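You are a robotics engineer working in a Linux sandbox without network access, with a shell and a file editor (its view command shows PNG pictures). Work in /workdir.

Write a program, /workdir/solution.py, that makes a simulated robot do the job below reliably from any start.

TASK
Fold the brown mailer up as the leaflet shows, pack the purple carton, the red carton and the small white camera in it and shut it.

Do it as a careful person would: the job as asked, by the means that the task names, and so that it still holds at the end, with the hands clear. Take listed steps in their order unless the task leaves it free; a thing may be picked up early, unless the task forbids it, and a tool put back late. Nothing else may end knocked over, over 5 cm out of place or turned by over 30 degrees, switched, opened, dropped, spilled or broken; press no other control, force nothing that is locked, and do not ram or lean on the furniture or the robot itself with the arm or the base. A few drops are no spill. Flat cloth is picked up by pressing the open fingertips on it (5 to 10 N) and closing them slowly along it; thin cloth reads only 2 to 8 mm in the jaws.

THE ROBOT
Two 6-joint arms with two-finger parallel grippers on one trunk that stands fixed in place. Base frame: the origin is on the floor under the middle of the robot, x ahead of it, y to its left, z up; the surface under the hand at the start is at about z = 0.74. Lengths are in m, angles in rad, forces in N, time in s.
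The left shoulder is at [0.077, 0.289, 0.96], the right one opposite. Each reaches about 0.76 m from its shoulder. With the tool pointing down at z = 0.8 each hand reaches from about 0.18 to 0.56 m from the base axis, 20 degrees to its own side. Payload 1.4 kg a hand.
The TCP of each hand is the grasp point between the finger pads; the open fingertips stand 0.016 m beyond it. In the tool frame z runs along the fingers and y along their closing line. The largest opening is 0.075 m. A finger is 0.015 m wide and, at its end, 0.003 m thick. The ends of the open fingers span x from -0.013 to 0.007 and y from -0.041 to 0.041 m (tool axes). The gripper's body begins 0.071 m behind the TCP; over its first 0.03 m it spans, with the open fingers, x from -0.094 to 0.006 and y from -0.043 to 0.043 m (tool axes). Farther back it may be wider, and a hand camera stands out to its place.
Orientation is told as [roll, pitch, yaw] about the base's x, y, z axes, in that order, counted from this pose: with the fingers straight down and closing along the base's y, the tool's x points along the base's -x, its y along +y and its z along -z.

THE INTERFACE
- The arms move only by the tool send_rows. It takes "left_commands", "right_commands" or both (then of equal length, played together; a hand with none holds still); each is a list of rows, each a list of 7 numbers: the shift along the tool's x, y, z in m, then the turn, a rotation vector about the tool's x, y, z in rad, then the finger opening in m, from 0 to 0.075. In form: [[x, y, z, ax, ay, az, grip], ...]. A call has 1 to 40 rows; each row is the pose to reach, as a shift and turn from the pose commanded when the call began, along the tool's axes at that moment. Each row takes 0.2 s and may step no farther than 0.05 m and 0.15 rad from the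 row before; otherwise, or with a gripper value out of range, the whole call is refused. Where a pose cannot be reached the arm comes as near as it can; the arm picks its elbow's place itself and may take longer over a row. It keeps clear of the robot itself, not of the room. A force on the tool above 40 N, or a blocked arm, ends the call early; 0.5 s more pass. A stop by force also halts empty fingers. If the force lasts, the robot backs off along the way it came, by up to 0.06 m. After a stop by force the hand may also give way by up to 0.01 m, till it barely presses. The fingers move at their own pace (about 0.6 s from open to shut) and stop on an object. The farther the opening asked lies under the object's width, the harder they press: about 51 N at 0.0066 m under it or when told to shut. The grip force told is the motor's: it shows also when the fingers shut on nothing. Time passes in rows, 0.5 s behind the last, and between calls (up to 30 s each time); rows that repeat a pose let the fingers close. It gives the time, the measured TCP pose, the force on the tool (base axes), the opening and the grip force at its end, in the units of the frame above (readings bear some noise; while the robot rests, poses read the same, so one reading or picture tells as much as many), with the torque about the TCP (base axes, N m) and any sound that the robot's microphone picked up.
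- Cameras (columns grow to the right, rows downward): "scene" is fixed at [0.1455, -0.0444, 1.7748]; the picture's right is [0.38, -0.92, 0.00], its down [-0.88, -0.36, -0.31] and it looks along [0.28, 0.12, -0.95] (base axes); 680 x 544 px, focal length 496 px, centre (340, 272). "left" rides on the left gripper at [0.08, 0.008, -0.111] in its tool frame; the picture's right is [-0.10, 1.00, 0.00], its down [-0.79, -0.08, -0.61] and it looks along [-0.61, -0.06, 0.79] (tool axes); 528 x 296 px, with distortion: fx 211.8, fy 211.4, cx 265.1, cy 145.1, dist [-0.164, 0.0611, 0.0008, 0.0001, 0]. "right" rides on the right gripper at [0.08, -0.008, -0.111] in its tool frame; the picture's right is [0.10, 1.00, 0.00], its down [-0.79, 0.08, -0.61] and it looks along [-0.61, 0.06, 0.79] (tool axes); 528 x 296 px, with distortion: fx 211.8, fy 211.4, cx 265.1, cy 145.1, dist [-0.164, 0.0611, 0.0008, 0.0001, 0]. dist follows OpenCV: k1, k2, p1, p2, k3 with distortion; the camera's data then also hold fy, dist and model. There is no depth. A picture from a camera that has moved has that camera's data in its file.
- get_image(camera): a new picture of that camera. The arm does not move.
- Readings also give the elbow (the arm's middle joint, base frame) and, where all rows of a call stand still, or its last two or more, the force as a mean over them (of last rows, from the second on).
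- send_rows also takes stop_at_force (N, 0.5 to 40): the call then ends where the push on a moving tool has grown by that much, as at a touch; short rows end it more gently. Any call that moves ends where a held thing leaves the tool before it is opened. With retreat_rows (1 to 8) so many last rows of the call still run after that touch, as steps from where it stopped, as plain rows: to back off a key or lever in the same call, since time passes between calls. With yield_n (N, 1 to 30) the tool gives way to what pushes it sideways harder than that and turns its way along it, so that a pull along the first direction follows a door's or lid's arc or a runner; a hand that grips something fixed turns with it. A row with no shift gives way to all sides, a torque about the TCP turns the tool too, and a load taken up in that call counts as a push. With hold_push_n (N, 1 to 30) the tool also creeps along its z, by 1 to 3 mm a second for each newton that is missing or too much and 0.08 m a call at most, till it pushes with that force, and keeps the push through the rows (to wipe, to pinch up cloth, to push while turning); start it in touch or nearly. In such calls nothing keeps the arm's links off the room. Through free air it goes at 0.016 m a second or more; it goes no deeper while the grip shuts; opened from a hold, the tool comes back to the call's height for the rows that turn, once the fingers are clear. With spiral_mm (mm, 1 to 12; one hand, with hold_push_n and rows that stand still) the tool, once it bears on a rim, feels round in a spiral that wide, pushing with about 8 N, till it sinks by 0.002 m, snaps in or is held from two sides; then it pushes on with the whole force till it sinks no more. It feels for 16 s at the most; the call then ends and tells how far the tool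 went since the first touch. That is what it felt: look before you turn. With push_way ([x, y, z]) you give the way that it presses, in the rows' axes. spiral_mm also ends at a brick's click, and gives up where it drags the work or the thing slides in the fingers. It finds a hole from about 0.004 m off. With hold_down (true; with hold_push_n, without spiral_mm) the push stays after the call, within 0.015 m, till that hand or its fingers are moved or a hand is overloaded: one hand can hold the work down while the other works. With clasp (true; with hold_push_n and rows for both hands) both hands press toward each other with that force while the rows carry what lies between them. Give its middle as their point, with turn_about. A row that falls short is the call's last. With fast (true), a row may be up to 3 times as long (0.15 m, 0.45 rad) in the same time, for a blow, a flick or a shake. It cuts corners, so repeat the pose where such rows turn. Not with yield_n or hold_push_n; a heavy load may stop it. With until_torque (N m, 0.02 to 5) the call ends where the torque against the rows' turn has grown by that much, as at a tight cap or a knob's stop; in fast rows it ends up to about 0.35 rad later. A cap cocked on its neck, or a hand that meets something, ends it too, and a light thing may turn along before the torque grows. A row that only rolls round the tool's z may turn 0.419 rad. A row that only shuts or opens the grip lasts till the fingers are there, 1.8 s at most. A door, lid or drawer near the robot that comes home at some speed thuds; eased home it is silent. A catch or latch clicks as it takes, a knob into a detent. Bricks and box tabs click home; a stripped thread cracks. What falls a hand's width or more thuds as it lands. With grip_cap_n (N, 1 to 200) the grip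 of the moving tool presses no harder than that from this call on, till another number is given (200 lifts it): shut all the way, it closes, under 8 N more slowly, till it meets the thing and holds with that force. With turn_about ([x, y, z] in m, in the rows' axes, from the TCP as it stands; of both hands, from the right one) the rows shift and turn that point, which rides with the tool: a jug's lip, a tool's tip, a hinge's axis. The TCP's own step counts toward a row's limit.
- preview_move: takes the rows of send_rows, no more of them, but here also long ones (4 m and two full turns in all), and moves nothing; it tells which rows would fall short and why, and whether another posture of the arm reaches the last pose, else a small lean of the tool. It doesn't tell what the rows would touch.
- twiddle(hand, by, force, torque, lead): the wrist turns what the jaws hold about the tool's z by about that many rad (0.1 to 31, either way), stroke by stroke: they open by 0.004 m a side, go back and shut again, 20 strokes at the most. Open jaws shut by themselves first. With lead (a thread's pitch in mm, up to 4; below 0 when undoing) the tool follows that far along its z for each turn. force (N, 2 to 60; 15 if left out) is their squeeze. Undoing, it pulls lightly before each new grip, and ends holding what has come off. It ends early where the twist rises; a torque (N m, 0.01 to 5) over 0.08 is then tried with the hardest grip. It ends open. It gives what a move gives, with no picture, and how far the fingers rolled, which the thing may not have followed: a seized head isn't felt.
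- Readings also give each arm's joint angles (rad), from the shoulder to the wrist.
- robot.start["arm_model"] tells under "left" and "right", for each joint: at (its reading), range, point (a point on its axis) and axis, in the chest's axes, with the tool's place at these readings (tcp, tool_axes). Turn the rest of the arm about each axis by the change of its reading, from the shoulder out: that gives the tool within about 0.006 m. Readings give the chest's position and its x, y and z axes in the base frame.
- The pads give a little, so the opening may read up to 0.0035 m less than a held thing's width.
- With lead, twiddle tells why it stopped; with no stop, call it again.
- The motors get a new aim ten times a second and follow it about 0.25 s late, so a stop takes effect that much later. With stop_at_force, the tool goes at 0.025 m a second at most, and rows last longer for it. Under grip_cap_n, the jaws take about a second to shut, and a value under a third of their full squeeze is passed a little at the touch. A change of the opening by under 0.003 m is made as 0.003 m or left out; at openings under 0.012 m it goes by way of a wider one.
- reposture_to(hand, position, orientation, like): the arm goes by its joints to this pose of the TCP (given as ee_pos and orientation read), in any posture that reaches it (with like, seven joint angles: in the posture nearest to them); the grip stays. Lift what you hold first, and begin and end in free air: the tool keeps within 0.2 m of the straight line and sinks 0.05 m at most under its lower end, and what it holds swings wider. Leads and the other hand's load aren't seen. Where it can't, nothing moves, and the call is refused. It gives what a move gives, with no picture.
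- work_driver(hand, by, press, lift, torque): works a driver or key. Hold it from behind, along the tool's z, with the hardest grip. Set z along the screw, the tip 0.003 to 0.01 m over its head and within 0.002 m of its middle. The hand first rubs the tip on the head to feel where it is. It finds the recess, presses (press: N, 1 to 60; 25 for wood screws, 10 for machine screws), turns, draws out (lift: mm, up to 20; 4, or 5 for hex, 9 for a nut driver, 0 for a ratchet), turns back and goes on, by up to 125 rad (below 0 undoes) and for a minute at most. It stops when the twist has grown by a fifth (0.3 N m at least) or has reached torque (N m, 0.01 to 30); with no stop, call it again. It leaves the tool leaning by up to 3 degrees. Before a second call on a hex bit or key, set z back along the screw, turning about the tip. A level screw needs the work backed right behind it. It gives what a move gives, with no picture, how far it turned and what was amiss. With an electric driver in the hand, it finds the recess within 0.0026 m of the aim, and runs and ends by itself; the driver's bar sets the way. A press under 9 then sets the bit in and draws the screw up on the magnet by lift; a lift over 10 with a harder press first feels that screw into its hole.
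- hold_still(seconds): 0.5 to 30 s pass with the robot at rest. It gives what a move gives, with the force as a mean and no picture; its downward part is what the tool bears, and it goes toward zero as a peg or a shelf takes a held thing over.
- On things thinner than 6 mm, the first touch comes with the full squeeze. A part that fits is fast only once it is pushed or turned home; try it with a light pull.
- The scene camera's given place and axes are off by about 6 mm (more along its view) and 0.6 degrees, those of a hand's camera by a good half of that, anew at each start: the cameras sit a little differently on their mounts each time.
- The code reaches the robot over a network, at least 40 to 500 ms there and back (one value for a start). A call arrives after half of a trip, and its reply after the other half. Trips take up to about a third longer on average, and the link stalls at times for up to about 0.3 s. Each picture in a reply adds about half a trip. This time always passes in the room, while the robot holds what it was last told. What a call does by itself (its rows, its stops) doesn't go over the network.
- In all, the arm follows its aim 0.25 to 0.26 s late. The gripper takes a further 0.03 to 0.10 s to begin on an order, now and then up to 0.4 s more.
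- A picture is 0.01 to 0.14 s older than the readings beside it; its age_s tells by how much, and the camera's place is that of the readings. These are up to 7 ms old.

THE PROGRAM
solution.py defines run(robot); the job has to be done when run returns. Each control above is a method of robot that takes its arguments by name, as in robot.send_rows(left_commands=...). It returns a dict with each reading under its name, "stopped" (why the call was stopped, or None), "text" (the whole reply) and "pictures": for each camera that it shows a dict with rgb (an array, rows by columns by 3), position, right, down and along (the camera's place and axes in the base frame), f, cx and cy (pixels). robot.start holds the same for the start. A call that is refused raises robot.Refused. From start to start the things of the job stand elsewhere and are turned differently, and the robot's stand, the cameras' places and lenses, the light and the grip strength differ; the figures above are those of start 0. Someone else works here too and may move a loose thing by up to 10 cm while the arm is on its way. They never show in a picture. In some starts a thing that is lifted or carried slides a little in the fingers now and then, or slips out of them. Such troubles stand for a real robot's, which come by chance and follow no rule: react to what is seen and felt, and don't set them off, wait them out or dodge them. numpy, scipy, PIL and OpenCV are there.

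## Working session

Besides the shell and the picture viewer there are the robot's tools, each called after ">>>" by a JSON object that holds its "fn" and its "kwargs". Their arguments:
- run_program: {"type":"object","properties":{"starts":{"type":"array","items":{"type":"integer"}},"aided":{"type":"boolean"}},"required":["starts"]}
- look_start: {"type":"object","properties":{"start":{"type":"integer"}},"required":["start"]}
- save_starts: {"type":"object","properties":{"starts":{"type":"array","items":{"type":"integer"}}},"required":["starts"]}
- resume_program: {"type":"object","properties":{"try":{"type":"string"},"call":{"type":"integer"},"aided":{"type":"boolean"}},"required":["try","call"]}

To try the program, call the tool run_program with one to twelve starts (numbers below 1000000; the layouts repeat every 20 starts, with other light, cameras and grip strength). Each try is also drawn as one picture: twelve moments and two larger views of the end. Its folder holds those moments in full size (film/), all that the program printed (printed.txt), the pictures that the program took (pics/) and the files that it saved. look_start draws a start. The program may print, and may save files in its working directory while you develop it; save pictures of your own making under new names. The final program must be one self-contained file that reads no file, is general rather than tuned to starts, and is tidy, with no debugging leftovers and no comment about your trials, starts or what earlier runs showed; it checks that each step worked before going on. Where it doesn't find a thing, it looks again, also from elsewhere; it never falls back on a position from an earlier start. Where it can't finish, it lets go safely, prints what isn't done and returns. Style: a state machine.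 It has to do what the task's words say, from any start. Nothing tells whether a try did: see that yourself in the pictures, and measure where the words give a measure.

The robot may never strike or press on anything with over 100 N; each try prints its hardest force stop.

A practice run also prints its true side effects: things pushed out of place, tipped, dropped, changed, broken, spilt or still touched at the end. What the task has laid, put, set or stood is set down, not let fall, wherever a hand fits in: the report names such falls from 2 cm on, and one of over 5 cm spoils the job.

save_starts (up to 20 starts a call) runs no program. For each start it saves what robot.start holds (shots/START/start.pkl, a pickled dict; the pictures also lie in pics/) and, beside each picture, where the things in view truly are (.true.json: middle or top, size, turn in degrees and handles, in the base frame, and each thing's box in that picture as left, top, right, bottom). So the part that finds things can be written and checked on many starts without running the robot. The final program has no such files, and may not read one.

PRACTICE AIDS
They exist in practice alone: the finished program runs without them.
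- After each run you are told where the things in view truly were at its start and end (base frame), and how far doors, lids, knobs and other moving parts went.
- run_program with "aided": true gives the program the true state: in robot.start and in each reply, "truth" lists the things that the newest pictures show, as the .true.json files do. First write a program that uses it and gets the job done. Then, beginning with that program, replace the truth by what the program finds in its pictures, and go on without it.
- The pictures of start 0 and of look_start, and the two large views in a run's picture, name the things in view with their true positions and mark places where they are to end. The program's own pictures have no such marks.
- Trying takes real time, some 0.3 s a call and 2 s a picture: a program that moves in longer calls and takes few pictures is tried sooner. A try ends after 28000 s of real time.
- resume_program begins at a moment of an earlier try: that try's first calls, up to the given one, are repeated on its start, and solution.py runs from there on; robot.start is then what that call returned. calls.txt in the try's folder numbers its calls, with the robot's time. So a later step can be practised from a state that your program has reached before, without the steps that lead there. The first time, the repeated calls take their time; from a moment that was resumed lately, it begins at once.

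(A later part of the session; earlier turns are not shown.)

```bash
cd /workdir && ls src dev runs && wc -l src/* dev/*.py
```

```text
dev:
dbg.py
e1.py
e10.py
e11.py
e12.py
e13.py
e2.py
e3.py
e4.py
e5.py
e6.py
e7.py
e8.py
e9.py
fitflat.py
layouts.py
lib0.py
lib1.py
mailer.py
mk.sh
mont.py
q.sh
r1.py
r2.py
r3.py
rep.py
st.py
vis.py

runs:
002_start7
003_start16
003_start8
003_start9
004_start7
005_start7
006_start7
007_start11
008_start11
008_start16
008_start7
009_start11
010_start11
011_start11
012_start11
013_start11
014_start11
015_start11
016_start11
017_start11
018_start11
019_start11
020_start11
021_start11
022_start11

src:
a_base.py
b_arms.py
c_model.py
d_calib.py
e_cell.py
f_steps.py
  109 src/a_base.py
  138 src/b_arms.py
   57 src/c_model.py
  195 src/d_calib.py
   64 src/e_cell.py
  127 src/f_steps.py
   86 dev/dbg.py
   17 dev/e1.py
   33 dev/e10.py
   38 dev/e11.py
   17 dev/e12.py
    6 dev/e13.py
   13 dev/e2.py
   37 dev/e3.py
   43 dev/e4.py
   22 dev/e5.py
   32 dev/e6.py
    6 dev/e7.py
   24 dev/e8.py
   27 dev/e9.py
   78 dev/fitflat.py
   16 dev/layouts.py
   28 dev/lib0.py
  118 dev/lib1.py
   33 dev/mailer.py
   28 dev/mont.py
   11 dev/r1.py
    3 dev/r2.py
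    9 dev/r3.py
  187 dev/rep.py
   47 dev/st.py
   18 dev/vis.py
 1667 total
```

```bash
cd /workdir && cat src/a_base.py src/b_arms.py src/c_model.py
```

```text
import cv2
import numpy as np
from scipy.ndimage import map_coordinates
from scipy.optimize import least_squares
from scipy.spatial.transform import Rotation

DEG = np.pi / 180
MM = 0.001
TABLE = 0.74
SIDES = {"left": 1, "right": -1}
DOWN = np.diag([-1.0, 1.0, -1.0])       # tool axes with the fingers straight down
JOINTS = [0, 1, 3, 4, 5, 6]             # the readings list a dummy joint at index 2


class Trouble(Exception):
    """A step did not work out."""


# ---------------------------------------------------------------- geometry

def rot(vector):
    return cv2.Rodrigues(np.asarray(vector, float))[0]


def rotvec(matrix):
    return Rotation.from_matrix(matrix).as_rotvec()


def rot_z(angle):
    return rot([0, 0, angle])


def unit(vector):
    vector = np.asarray(vector, float)
    return vector / np.linalg.norm(vector)


def pose(position=(0, 0, 0), axes=np.eye(3)):
    matrix = np.eye(4)
    matrix[:3, :3], matrix[:3, 3] = axes, position
    return matrix


def nudge(six):
    """The pose made of a shift and a rotation vector."""
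    return pose(six[:3], rot(six[3:]))


def gap(a, b):
    """Shift and turn from pose a to pose b, in a's axes."""
    return np.r_[a[:3, :3].T @ (b[:3, 3] - a[:3, 3]), rotvec(a[:3, :3].T @ b[:3, :3])]


def inverse(a):
    return pose(-a[:3, :3].T @ a[:3, 3], a[:3, :3].T)


def carry(a, points):
    return np.asarray(points, float) @ a[:3, :3].T + a[:3, 3]


def read_pose(reply, side):
    axes = Rotation.from_euler("xyz", reply[side + "_orientation"]).as_matrix() @ DOWN
    return pose(reply[side + "_ee_pos"], axes)


class Chain:
    """Kinematics of one arm."""

    def __init__(self, model, chest):
        self.at = np.array(model["at"])[JOINTS]
        self.range = np.array(model["range"])[JOINTS]
        self.points = np.array(model["point"])[JOINTS] + chest
        self.axes = np.array([unit(model["axis"][j]) for j in JOINTS])
        u, _, v = np.linalg.svd(np.array(model["tool_axes"]).T)
        self.tool = pose(np.array(model["tcp"]) + chest, u @ v)

    def links(self, q):
        frame, frames = np.eye(4), []
        for point, axis, angle in zip(self.points, self.axes, q - self.at):
            turn = rot(axis * angle)
            frame = frame @ pose(point - turn @ point, turn)
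            frames.append(frame)
        return np.array(frames)

    def forward(self, q):
        return self.links(q)[-1] @ self.tool

    def jacobian(self, q):
        frames = self.links(q)
        tool = frames[-1] @ self.tool
        axes = np.einsum("nij,nj->ni", frames[:, :3, :3], self.axes)
        points = np.einsum("nij,nj->ni", frames[:, :3, :3], self.points) + frames[:, :3, 3]
        return tool, np.vstack([np.cross(axes, tool[:3, 3] - points).T, axes.T])

    def solve(self, target, q):
        """Joint angles for a tool pose, found from q on; None if there are none."""
        q = np.array(q, float)
        for _ in range(60):
            tool, jac = self.jacobian(q)
            error = np.r_[target[:3, 3] - tool[:3, 3], tool[:3, :3] @ gap(tool, target)[3:]]
            if np.linalg.norm(error) < 1e-4:
                return q
            step = np.linalg.solve(jac.T @ jac + 1e-5 * np.eye(6), jac.T @ error)
            q += step * min(1, 0.4 / np.abs(step).max())
        return None

    def margin(self, q):
        return np.minimum(q - self.range[:, 0], self.range[:, 1] - q).min()


# ---------------------------------------------------------------- arms

FRICTION = np.array([0.005, 0.014, 0.010, 0.008, 0.008, 0.009])     # a motor trails its command by this
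PLAY = np.array([0.0026, 0.0005, 0.0007, 0.0019, 0.0024, 0.0017])   # and the joint its motor by this
STIFFNESS = np.array([80, 80, 80, 10, 10, 10]) / 1.1                # of the joints, in N m per rad


class Hand:
    """One arm, with what is known of the errors in its readings and of its friction."""

    def __init__(self, side, start):
        self.side, self.sign = side, SIDES[side]
        self.chain = Chain(start["arm_model"][side], np.array([0, 0, 0.96]))
        self.offset = np.zeros(6)       # true joint angles less their readings
        self.mount = np.zeros(6)        # error of the camera's given place
        self.heading = np.zeros(6)      # the way each joint last moved
        self.grip = 0.075
        self.push = np.zeros(3)         # the force that the fingertips are told to exert
        self.read(start)
        self.command, self.aim = self.told, self.joints

    def read(self, reply):
        self.told = read_pose(reply, self.side)
        self.joints = np.array(reply[self.side + "_joint angles"])[JOINTS]
        self.force = np.array(reply[self.side + "_ft_force"])
        self.width = reply[self.side + "_grip_width"]

    def restart(self):
        """The command is now where the hand stands."""
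        self.command, self.aim, self.heading, self.push = self.told, self.joints, np.zeros(6), np.zeros(3)

    def bend(self, joints, heading):
        """What play, and the hand's weight on the wrist, add to the motors' angles."""
        frames = self.chain.links(joints)
        weight_at = 0.55 * carry(frames[4], self.chain.points[5]) + 0.45 * carry(frames[5] @ self.chain.tool, [-0.03, 0, -0.1])
        lever = weight_at - carry(frames[3], self.chain.points[3])
        torque = np.cross(lever, [0, 0, -15.0]) @ frames[3, :3, :3] @ self.chain.axes[3]
        return np.array([0, 0, 0, 0.011 * torque, 0, 0]) - PLAY * heading

    def true(self, joints, heading):
        return self.chain.forward(joints + self.bend(joints, heading) + self.offset)

    @property
    def pose(self):
        return self.true(self.joints, self.heading)

    @property
    def goal(self):
        return self.true(self.aim, self.heading)

    def plan(self, targets):
        """Joint aims and commands for way points; a command leads its aim by the friction and the push."""
        heading, steps = self.heading, []
        before = self.aim + self.bend(self.aim, heading) + self.offset
        for target, opening, push in targets:
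            q = self.chain.solve(target, before)
            if q is None or self.chain.margin(q - self.offset) < 0.04:
                raise Trouble(f"the {self.side} hand cannot reach {target[:3, 3].round(3)}")
            heading = np.clip(heading + (q - before) / 0.002, -1, 1)
            aim, before = q - self.offset - self.bend(q, heading), q
            torque = self.chain.jacobian(q)[1].T @ np.r_[push, np.cross(target[:3, 2] * 0.016, push)]
            steps.append((aim, heading, self.chain.forward(aim + FRICTION * heading + torque / STIFFNESS), opening, push))
        return steps


class Arms:
    """Moves the hands along true poses in the base frame."""

    def __init__(self, robot):
        self.robot = robot
        self.hands = {side: Hand(side, robot.start) for side in SIDES}
        self.reply = robot.start

    def take(self, reply):
        self.reply = reply
        for hand in self.hands.values():
            hand.read(reply)
        return reply

    def anchor(self, hand):
        """Make the commanded pose a known one. The hand must be in free air."""
        here = hand.told
        angles = Rotation.from_matrix(here[:3, :3] @ DOWN).as_euler("xyz")
        self.take(self.robot.reposture_to(hand=hand.side, position=here[:3, 3].tolist(), orientation=angles.tolist()))
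        hand.restart()
        hand.command = here

    def move(self, paths, speed=0.2, rest=0, **options):
        """paths: hand -> list of (pose, opening, push). Returns why the move was stopped, or None."""
        legs = max(len(path) for path in paths.values())
        last = {hand: (hand.goal, hand.grip, hand.push) for hand in paths}
        rows = {hand: [] for hand in paths}
        for leg in range(legs):
            ends = {hand: path[min(leg, len(path) - 1)] for hand, path in paths.items()}
            spans = {hand: gap(last[hand][0], ends[hand][0]) for hand in paths}
            count = max(max(np.linalg.norm(span[:3]) / (0.2 * speed), np.linalg.norm(span[3:]) / min(0.13, 1.5 * speed))
                        for span in spans.values())
            count = max(count, *(np.linalg.norm(ends[hand][2] - last[hand][2]) / 4 for hand in paths))
            count = max(1, int(np.ceil(count - 0.02)))
            for hand, span in spans.items():
                start, opening, push = last[hand]
                rows[hand] += [(start @ nudge(span * f), opening + f * (ends[hand][1] - opening), push + f * (ends[hand][2] - push))
                               for f in np.arange(1, count + 1) / count]
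            last = ends
        plans = self.within_limits({hand: hand.plan(path) for hand, path in rows.items()})
        plans = {hand: plan + plan[-1:] * rest for hand, plan in plans.items()}
        for first in range(0, len(next(iter(plans.values()))), 40):
            commands = {}
            for hand, plan in plans.items():
                part = plan[first:first + 40]
                commands[hand.side + "_commands"] = [[*gap(hand.command, step[2]).tolist(), float(np.clip(step[3], 0, 0.075))]
                                                     for step in part]
                hand.aim, hand.heading, hand.command, hand.grip, hand.push = part[-1]
            reply = self.take(self.robot.send_rows(**commands, **options))
            stopped = reply["stopped"] or next((f"{key}: {reply[key]}" for key in reply if "out of reach" in key), None)
            if stopped:
                for hand in plans:
                    hand.restart()
                return stopped
        return None

    def look(self, camera):
        return View(self.robot.get_image(camera=camera)["pictures"][camera], self.hands.get(camera))

    @staticmethod
    def within_limits(plans):
        """Split the rows that step farther than a row may."""
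        result = {hand: [] for hand in plans}
        before = {hand: hand.command for hand in plans}
        for steps in zip(*plans.values()):
            spans = [gap(before[hand], step[2]) for hand, step in zip(plans, steps)]
            count = 1 + int(max(max(np.linalg.norm(s[:3]) / 0.049, np.linalg.norm(s[3:]) / 0.148) for s in spans))
            for hand, (aim, heading, command, *others), span in zip(plans, steps, spans):
                result[hand] += [(aim, heading, before[hand] @ nudge(span * (i + 1) / count), *others) for i in range(count)]
                before[hand] = command
        return result


# ---------------------------------------------------------------- the mailer

CARD = 2.6      # thickness; the mailer's measures are in mm


def corner(centre, radius, first, last):
    return [(centre[0] + radius * np.cos(a), centre[1] + radius * np.sin(a)) for a in np.radians(np.linspace(first, last, 5))]


def cut_panels():
    """The flat blank: u runs towards the lid, v to the left.

    Each panel has its parent, a point and the axis of its crease, and an outline that starts with the crease.
    """
    panels = {
        "base": (None, (0, 0), (0, 0), [(-61.5, -103.5), (61.5, -103.5), (61.5, 103.5), (-61.5, 103.5)]),
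        "front": ("base", (-61.5, 0), (0, 1),
                  [(-61.5, -99.7), (-61.5, 99.7), (-132, 99.7), *corner((-132, 0), 10, 90, -90), (-132, -99.7)]),
        "back": ("base", (61.5, 0), (0, -1), [(61.5, 99.7), (61.5, -99.7), (132.5, -99.7), (132.5, 99.7)]),
        "lid": ("back", (132.5, 0), (0, -1), [(132.5, 92), (132.5, -92), (252, -92), (252, 92)]),
        "tuck": ("lid", (252, 0), (0, -1),
                 [(252, 88), (252, -88), *corner((297, -68), 20, -90, 0), *corner((297, 68), 20, 0, 90)]),
    }
    for side, sign in SIDES.items():
        for name, parent, crease, outline in [
            ("front ear", "front", 99.7, [(-130.5, 99.7), (-64.5, 99.7), (-64.5, 156), (-116, 156), (-130.5, 130)]),
            ("back ear", "back", 99.7, [(64.5, 99.7), (130.5, 99.7), (130.5, 130), (116, 156), (64.5, 156)]),
            ("outer", "base", 103.5, [(-61.5, 103.5), (61.5, 103.5), (61.5, 174.5), (-61.5, 174.5)]),
            ("top", side + " outer", 174.5, [(-58, 174.5), (58, 174.5), (58, 181.5), (-58, 181.5)]),
            ("inner", side + " top", 181.5, [(-58, 181.5), (58, 181.5), (56, 250), (-56, 250)]),
            ("wing", "lid", 92, [(134, 92), (245, 92), (225, 153), (187, 153), (168, 143), (152, 128), (140, 111)]),
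        ]:
            outline = [(u, sign * v) for u, v in outline]
            if sign < 0:
                outline = outline[1::-1] + outline[:1:-1]
            panels[f"{side} {name}"] = (parent, (0, sign * crease), (sign, 0), outline)
    return {name: (parent, np.array([*point, CARD / 2]) * MM, np.array([*axis, 0.0]), np.array(outline) * MM)
            for name, (parent, point, axis, outline) in panels.items()}


PANELS = cut_panels()


def panel_frames(base, angles):
    """For each panel, the pose that takes it from its place in the flat blank to the base frame."""
    frames = {"base": base}
    for name, (parent, point, axis, _) in PANELS.items():
        if parent:
            turn = rot(axis * angles.get(name, 0.0) * DEG)
            frames[name] = frames[parent] @ pose(point - turn @ point, turn)
    return frames


def on_table(x, y, yaw):
    return pose([x, y, TABLE], rot_z(yaw))
```

```bash
cd /workdir && cat src/e_cell.py src/f_steps.py dev/dbg.py dev/mk.sh dev/e12.py dev/e13.py
```

```text
# ---------------------------------------------------------------- the work place

def tool_axes(sign, ahead, inward, yaw):
    """Fingers turned by yaw about the vertical, then tilted to point ahead and inward; mirrored if sign is -1."""
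    return rot(np.array([-sign * inward, -ahead, 0]) * DEG) @ rot_z(sign * yaw * DEG) @ DOWN


def stance(frame, sign, tip, angles, opening=0.0, finger=0, push=(0, 0, 0)):
    """A way point in a frame, told for the left side in mm and degrees.

    tip is the middle between the fingertips, or with finger = 1 or -1 the end of that finger's pad.
    """
    axes = tool_axes(sign, *angles)
    point = np.array([tip[0], sign * tip[1], tip[2]]) - axes @ [0, sign * finger * opening / 2, 16]
    return frame @ pose(point * MM, axes), opening * MM, frame[:3, :3] @ (np.array(push, float) * [1, sign, 1])


ROOM = on_table(0, 0, 0)
SURVEY = [((20, 130, 150), (0, 0, 0)), ((100, 140, 50), (0, 20, -70)), ((100, 140, 50), (0, 42, -70)),
          ((40, 120, 70), (11, 4, 45)), ((-10, 110, 90), (13, 15, -20))]


class Cell:
    """The robot, the mailer and what is known of them."""

    def __init__(self, robot):
        self.arms = Arms(robot)
        self.left, self.right = self.arms.hands["left"], self.arms.hands["right"]
        self.both = (self.left, self.right)
        self.box = None
        self.angles = {}

    def survey(self):
        """Find the flat blank and calibrate the hands on it."""
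        for hand in self.both:
            self.arms.anchor(hand)
        self.arms.move({hand: [stance(ROOM, hand.sign, (330, 130, 200), (0, 0, 0), 75)] for hand in self.both})
        sightings, frame = [], None
        for tip, angles in [(None, None)] + SURVEY:
            if tip:
                self.arms.move({hand: [stance(frame, hand.sign, tip, angles, 75)] for hand in self.both})
            views = [self.arms.look(hand.side) for hand in self.both]
            for view in views:
                guess = self.box if self.box is not None else search_blank(view)[0]
                place, spread, count = fit_to_blank(view, guess)
                if count > 90:
                    sightings.append((view, place, spread))
            if self.box is None:
                self.box = search_blank(views[0])[0]
            self.box = calibrate(self.both, sightings, self.box)
            if frame is None:
                frame = on_table(0.33, np.clip(self.box[1, 3], -0.03, 0.08), 0)
        self.sightings = sightings

    def go(self, ways, speed=0.2, frame=None, **options):
        """Move hands along way points: tuples of stance()'s arguments, each told for the hand's own side."""
        frame = self.box if frame is None else frame
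        paths = {hand: [stance(frame, hand.sign, *point) for point in points] for hand, points in ways.items()}
        return self.arms.move(paths, speed, **options)

    def note(self, tag):
        pass


# ---------------------------------------------------------------- folding

PRESS = 22      # N with which one hand holds the mailer down
AHEAD, OUT, UP = np.eye(3)


def resistance(angle, length):
    """Torque in N mm that folds a crease of this length, in mm, to an angle."""
    return 1.4 * length * min(angle + 10, 0.44 * angle + 24) * DEG


class Flap:
    """A flap that lies on the table, told for the left side; crease is the point of it next to the working finger."""

    def __init__(self, crease, outward, reach, length, squeeze, aside):
        self.crease, self.outward = np.array([*crease, 0.0]), outward
        self.reach, self.length, self.squeeze, self.aside = reach, length, squeeze, aside
        self.finger = 1 if outward[1] else -1

    def along(self, angle):
        return self.outward * np.cos(angle * DEG) + UP * np.sin(angle * DEG)

    def onward(self, angle):
        return self.along(angle + 90)

    def spot(self, angle, radius):
        """A point on the flap's outer face."""
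        return self.crease + UP * CARD / 2 + self.along(angle) * radius - self.onward(angle) * CARD / 2

    def touch(self, tip, lead, opening, push=(0, 0, 0), share=0):
        """Way point for the pad that faces the flap; lead tilts the fingertip towards the crease."""
        aside = np.interp(share, (0, 1), self.aside)
        return tip, (aside, lead, 0) if self.finger > 0 else (lead, aside, -90), opening, self.finger, push

    def contact(self, angle, radius, force):
        """Way point that bears on the flap: the pad under its edge at first, later the fingertip on its face."""
        share = min(1, angle / 100)
        lead = 10 + 18 * share
        under = self.spot(angle, self.reach) - UP * min(16, 0.013 * self.reach * angle)
        tip = under + np.clip((angle - 45) / 40, 0, 1) * (self.spot(angle, radius) - under)
        slope = min(90 - angle, lead + 22)
        push = self.along(180 - slope) * force / np.sin((slope + angle) * DEG)
        return self.touch(tip + 2 * UP, lead, 60 - 38 * share, push, min(1, 1.5 * share))


FRONT_WALL = Flap((-61.5, 45), -AHEAD, 70.5, 200, 12, (8, 30))
BACK_EAR = Flap((88, 99.7), OUT, 56.3, 66, 7, (12, 20))


class Folder(Cell):
    def pin(self, hand, u, v, angles):
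        """Hold the mailer's bottom down with the closed fingers."""
        self.go({hand: [((u, v + 40, 120), angles), ((u, v, 60), angles), ((u, v, 14), angles)]})
        self.pinned = (hand, (u, v, 4), angles, 0, 0, -PRESS * UP)
        self.go({hand: [self.pinned[1:3], self.pinned[1:]]}, 0.06)

    def unpin(self, *then):
        hand, tip, angles = self.pinned[:3]
        self.go({hand: [(tip, angles), (tip + 25 * UP, angles), *then]})

    def work(self, hand, points, speed, brace=0.55):
        """Move one hand while the other, which holds the mailer, pushes back."""
        holder, *hold, press = self.pinned
        counter = [(*hold, press + brace * np.array(point[4] if len(point) > 4 else (0, 0, 0)) * (-1, 1, 0)) for point in points]
        return self.go({hand: points, holder: counter}, speed)

    def where(self, hand, finger=0):
        """Where a fingertip is on the mailer, told for the left side in mm."""
        return carry(inverse(self.box) @ hand.pose, [0, hand.sign * finger * hand.width / 2, 0.016]) / MM * [1, hand.sign, 1]

    def prise(self, hand, flap, top=35):
        """Raise a flat flap by pressing a pad against its edge and lifting; the crease keeps some of the angle."""
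        edge, inward = flap.spot(0, flap.reach), -flap.outward
        outside = edge + 8 * flap.outward
        self.go({hand: [flap.touch(outside + UP * z, 9, 60) for z in (40, 12)]})
        self.go({hand: [flap.touch(outside - UP * 3, 9, 60)]}, 0.04)
        floor = UP * self.where(hand, flap.finger)[2]
        against = edge + inward - UP * 3
        self.work(hand, [flap.touch(against, 9, 60, inward * push) for push in (3, 7)], 0.04)
        self.trace(hand, [floor[2]], flap.touch(edge, 9, 60), 0)
        angles = np.array([0.3, 0.65, 1]) * np.degrees(np.arcsin(top / flap.reach))
        self.work(hand, [flap.touch(against, 9, 60, inward * flap.squeeze)]
                  + [flap.touch(flap.spot(angle, flap.reach) + floor, 9, 60, flap.onward(angle) * (0.5 + resistance(angle, flap.length) / flap.reach)
                                - flap.along(angle) * flap.squeeze) for angle in angles], 0.12)
        self.note("prised")
        self.work(hand, [flap.touch(flap.spot(angles[1], flap.reach) + floor, 9, 60, inward * 2),
                         flap.touch(outside + UP * 14, 9, 60), flap.touch(outside + UP * 3 + floor, 9, 60)], 0.1)

    def drive(self, hand, way, steps, speed=0.08):
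        """Follow way(step, extra force), which gives a way point and its direction; the extra force makes up for lag."""
        extra = 0
        for first in range(0, len(steps), 2):
            points, directions = zip(*(way(step, extra) for step in steps[first:first + 2]))
            self.work(hand, points, speed)
            lag = (points[-1][0] - self.where(hand, points[-1][3])) @ directions[-1]
            extra = np.clip(extra + 0.15 * np.clip(lag, -10, 15), -2, 5)
            self.trace(hand, steps[first:first + 2], points[-1], extra)
        return lag

    def turn_over(self, hand, flap):
        """Fold a raised flap right over, so that it springs back to about a right angle."""
        radius = flap.reach - 14

        def way(angle, extra):
            return flap.contact(angle, radius, resistance(angle, flap.length) / (radius + 4) + extra), flap.onward(angle)

        self.drive(hand, way, [*range(12, 170, 11), 174])
        self.note("over*")
        clear = flap.contact(80, radius, 0)
        self.work(hand, [flap.contact(angle, radius, 0) for angle in (150, 125, 100, 80)]
                  + [(clear[0] + 8 * flap.outward + 40 * UP, *clear[1:])], 0.14)

    def fold_front_ear(self, hand):
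        """One finger backs the front wall while the other sweeps the ear round and closes on it."""
        angles = (0, 18, -90)

        def sweep(angle, push=0.0):
            c, s = np.cos(angle * DEG), np.sin(angle * DEG)
            return (-64, 99.7 + 36 * c, 42), angles, max(3 + 36 * s, 17 * (angle > 90)), -1, (push * max(c, 0), -push * s, 0)

        self.go({hand: [((-92, 136, z), angles, 0, -1) for z in (100, 42)]})
        self.work(hand, [sweep(angle, 1 + angle / 60) for angle in range(0, 180, 20)] + [sweep(175)] * 3, 0.08)
        self.note("ear*")
        self.work(hand, [((-64, 64, 42), angles, 45, -1), ((-66, 95, 42), angles, 45, -1), ((-68, 112, 45), angles, 45, -1),
                         ((-68, 118, 100), angles, 45, -1)], 0.12)


# ---------------------------------------------------------------- development only
import builtins, pickle, time
np.set_printoptions(precision=4, suppress=True, linewidth=200)
_LOG = open('out.txt', 'w')
def print(*a): builtins.print(*a, file=_LOG, flush=True)
def tool(az, tilt, yaw):
    return rot(np.array([np.sin(az * DEG), -np.cos(az * DEG), 0]) * tilt * DEG) @ rot_z(yaw * DEG) @ DOWN
VIEWS = ((170, 25), (90, 10)); QUIET = False; TRACE = False
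RESUME = None
class Counted:
    def __init__(s, robot): s._r = robot; s.n = 0; s.start = robot.start; s.Refused = robot.Refused
    def __getattr__(s, k):
        f = getattr(s._r, k)
        def call(**a): s.n += 1; return f(**a)
        return call
class Dev(Folder):
    def __init__(s, robot):
        s.rep = type(robot).__name__ == 'Rep'; s.tr = {}; s.tbox = None; s.at = None
        if not s.rep: robot = Counted(robot)
        if RESUME and not s.rep: robot.start = dict(robot.start, **RESUME['start']); robot.n = RESUME['n']
        super().__init__(robot); s.robot = robot
        if RESUME and not s.rep:
            s.at = RESUME['name']; s.__dict__.update(RESUME['cell'])
            for h in s.both: h.__dict__.update(RESUME[h.side])
            if isinstance(getattr(s, 'pinned', None), tuple): s.pinned = (s.arms.hands[s.pinned[0]], *s.pinned[1:])
    def ck(s, name):
        if s.rep: return
        plain = lambda v: isinstance(v, (np.ndarray, dict, float, int, str, type(None)))
        st = dict(name=name, n=s.robot.n, start={k: v for k, v in {**s.robot.start, **s.arms.reply}.items() if k not in ('pictures', 'text')}, cell={k: v for k, v in s.__dict__.items() if plain(v) and k not in ('at', 'rep')})
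        if getattr(s, 'pinned', None): st['cell']['pinned'] = (s.pinned[0].side, *s.pinned[1:])
        for h in s.both: st[h.side] = {k: v for k, v in h.__dict__.items() if plain(v)}
        pickle.dump(st, open(f'ck_{name}.pkl', 'wb')); print('CK', name, s.robot.n, 't=%.0f' % s.arms.reply['t'])
    def begin(s):
        if s.rep: s.box = s.robot.base()
        else:
            s.survey(); s.truth('left', 'right'); s.tbox = s.truebox(); s.box0 = s.box
    def truebox(s):
        m = s.tr['brown mailer']; yaw = (m['yaw'] + 90) * DEG
        return on_table(*m['centre'][:2], yaw)
    def refresh(s):
        if s.rep: B = s.robot.base(); s.box = on_table(B[0, 3], B[1, 3], rotvec(B[:3, :3])[2])
        else: s.box = s.box0 @ inverse(s.tbox) @ s.truebox()
    def truth(s, *cams, tag='', views=()):
        if s.rep:
            print(tag, s.robot.report())
            if views: s.robot.snap(*views, tag=tag)
            s.tr = {k: dict(now=v) for k, v in s.robot.angles().items()}; return s.tr
        seen = {}
        for c in cams or ('scene', 'left', 'right'):
            r = s.robot.get_image(camera=c)
            for t in r.get('truth') or []: seen[t['name'].replace('brown mailer ', '')] = t
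        sh = lambda n: n.replace('left ', 'l').replace('right ', 'r').replace('front ear', 'FE').replace('back ear', 'BE')
        m = seen.get('brown mailer', {})
        if tag or s.changed(seen): print(tag, '   box', m.get('centre'), m.get('yaw'), m.get('tilt'), ' '.join('%s=%.0f' % (sh(k), t['now']) for k, t in seen.items() if abs(t.get('now', 0) - s.tr.get(k, {}).get('now', 0)) >= 1))
        s.tr.update(seen); return s.tr
    def note(s, tag):
        if s.rep and QUIET and tag[:4] != 'rest': return
        s.truth(tag=tag, views=VIEWS if '*' in tag else ())
    def go(s, ways, speed=0.2, frame=None, say=False, **opts):
        st = super().go(ways, speed, frame, **opts); r = s.arms.reply; f = s.box if frame is None else frame
        extra = {k: v for k, v in r.items() if not (k.startswith(('left_', 'right_', 'chest', 'left joints', 'right joints')) or k in ('text', 't', 'truth', 'pictures', 'stopped', 'stops so far'))}
        if st or extra: print('   **', st, extra)
        for h, v in ways.items():
            w = (*v[-1], 0, 0); sg = h.sign
            p = carry(inverse(f) @ h.pose, np.array([0, sg * w[3] * h.width / 2, .016])) * 1000 * [1, sg, 1]
            if say or (np.linalg.norm(p - w[0]) > 12 and not (len(ways) > 1 and h is getattr(s, 'pinned', [0])[0]) and not TRACE): print('  %.0f' % r['t'], h.side[0], 'cmd', np.round(w[0]), 'err', np.round(p - w[0], 1), 'F', np.round(f[:3, :3].T @ h.force * [1, sg, 1], 1), 'w %.1f' % (h.width * 1000))
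        return st
    def trace(s, h, steps, w, extra):
        if TRACE: print('   ', steps[-1], 'err', np.round(s.where(h, w[3]) - w[0], 1), 'x%.1f' % extra, s.live())
    def dump(s, *names):
        B = inverse(s.truebox())
        for n in names:
            t = s.tr[n]; print('     ', n, np.round(carry(B, t['centre']) * 1000, 1), {k: v for k, v in t.items() if k not in ('name', 'box', 'centre')})
    def changed(s, seen): return any(abs(t.get('now', 0) - s.tr.get(k, {}).get('now', 0)) >= 1 for k, t in seen.items())
    def tip(s, h, finger=0): return np.round(carry(inverse(s.box) @ h.pose, [0, h.sign * finger * h.width / 2, .016]) * 1000 * [1, h.sign, 1], 1)
    def live(s):
        if s.rep: return s.robot.report()
        sh = lambda n: n.replace('brown mailer ', '').replace('left ', 'l').replace('right ', 'r').replace('front ear', 'FE').replace('back ear', 'BE').replace(' wall', '')
        T = s.arms.reply.get('truth') or []; m = [t for t in T if t['name'] == 'brown mailer']
        for t in T: s.tr[t['name'].replace('brown mailer ', '')] = t
        return ' '.join('%s=%.0f' % (sh(t['name']), t['now']) for t in T if abs(t.get('now', 0)) >= 1) + ''.join(' box %s %s t%s' % (t['centre'], t['yaw'], t['tilt']) for t in m)
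    def mv(s, h, pts, speed=.1, tag='', **o):
        st = Cell.go(s, {h: pts}, speed, **o); w = (*pts[-1], 0, 0)
        print(tag, np.round(w[0]), 'err', np.round(s.tip(h, w[3]) - w[0], 1), 'F', h.force * [1, h.sign, 1], 'w%.0f' % (h.width * 1000), s.live(), (st or '')[:90], *[v for k, v in s.arms.reply.items() if 'sound' in k or 'heard' in k]); return st
#!/bin/bash
# dev/mk.sh [-r RUNNUMBER CHECKPOINT] EXP...
cd /workdir; R=""
if [ "$1" = -r ]; then R=$(python3 -c "
import pickle,base64,glob,sys,zlib
f=glob.glob('runs/$2_*/ck_$3.pkl')[0]; b=open(f,'rb').read()
print('import base64,zlib; RESUME=pickle.loads(zlib.decompress(base64.b64decode(%r)))'%base64.b64encode(zlib.compress(b)).decode()); print('resume try',f.split('/')[1],'call',pickle.loads(b)['n'],file=sys.stderr)"); shift 3; fi
(cat src/[a-y]_*.py dev/dbg.py; echo "$R"; cat $(for e in "$@"; do echo dev/$e.py; done)) > solution.py; python3 -m py_compile solution.py
SETUP=dict(box=(.369,.002,0)); TRIALS=[(9,8,8,.12),(9,8,11,.12),(9,8,14,.12),(9,8,11,.22),(13,8,11,.12),(6,8,11,.12),(9,14,11,.12)]
def run(robot):
    c=Dev(robot); h,other=c.both; v=45; H=((0,15,3),(0,35,0),0,0); w=60
    if not c.at:
        c.begin(); c.go({c.left:[((0,170,150),(0,20,-60),60)],c.right:[((0,150,150),(0,20,0),60)]}); c.ck('flat')
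        c.pin(other, 0, 15, H[1])
        c.go({h:[((-110,v+60,90),(4,12,-90),60,-1),((-140,v,25),(6,8,-90),60,-1)]}); c.truth('left'); c.ck('pinned')
    for ahead,side,N,sp in TRIALS:
        L=(ahead,side,-90); print('--',ahead,side,N,sp)
        c.go({h:[((-139,v,25),L,w,-1),((-139,v,12),L,w,-1)]},.15); Cell.go(c,{h:[((-139,v,-2),L,w,-1)]},.04); a=c.tip(h,-1)
        st=Cell.go(c,{h:[((-131,v,-2),L,w,-1,(3,0,0)),((-131,v,-2),L,w,-1,(7,0,0))],other:[(*H,(-3,0,-22))]},.04); b=c.tip(h,-1)
        st=st or Cell.go(c,{h:[((-131,v,0),L,w,-1,(N,0,0))],other:[(*H,(-N/2,0,-22))]},.04); print(a,b,c.tip(h,-1),h.force,st and st[:70])
        c.mv(h,[((-131,v,14),L,w,-1,(N,0,1)),((-124,v,33),L,w,-1,(N*.9,0,-1))],sp)
        Cell.go(c,{h:[((-124,v,36),L,w,-1,(1,0,0)),((-141,v,35),L,w,-1)],other:[(*H,(0,0,-20))]},.12); print(c.live())
        c.truth('left'); c.refresh()
        if c.tr.get('front wall',c.tr.get('front'))['now']>4: break
    c.unpin()
SETUP=dict(box=(.369,.002,0)); TRACE=True
def run(robot):
    c=Dev(robot); h,o=c.both
    if not c.at: c.begin(); c.go({c.left:[((0,170,150),(0,20,-60),60)],c.right:[((0,150,150),(0,20,0),60)]})
    c.pin(o,20,15,(0,35,0)); c.go({h:[((-110,105,90),(4,12,-90),60,-1)]}); c.truth('left','right')
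    c.prise(h,FRONT_WALL); c.note('set'); c.ck('set'); c.turn_over(h,FRONT_WALL); c.note('rest'); c.refresh(); c.ck('front')
```

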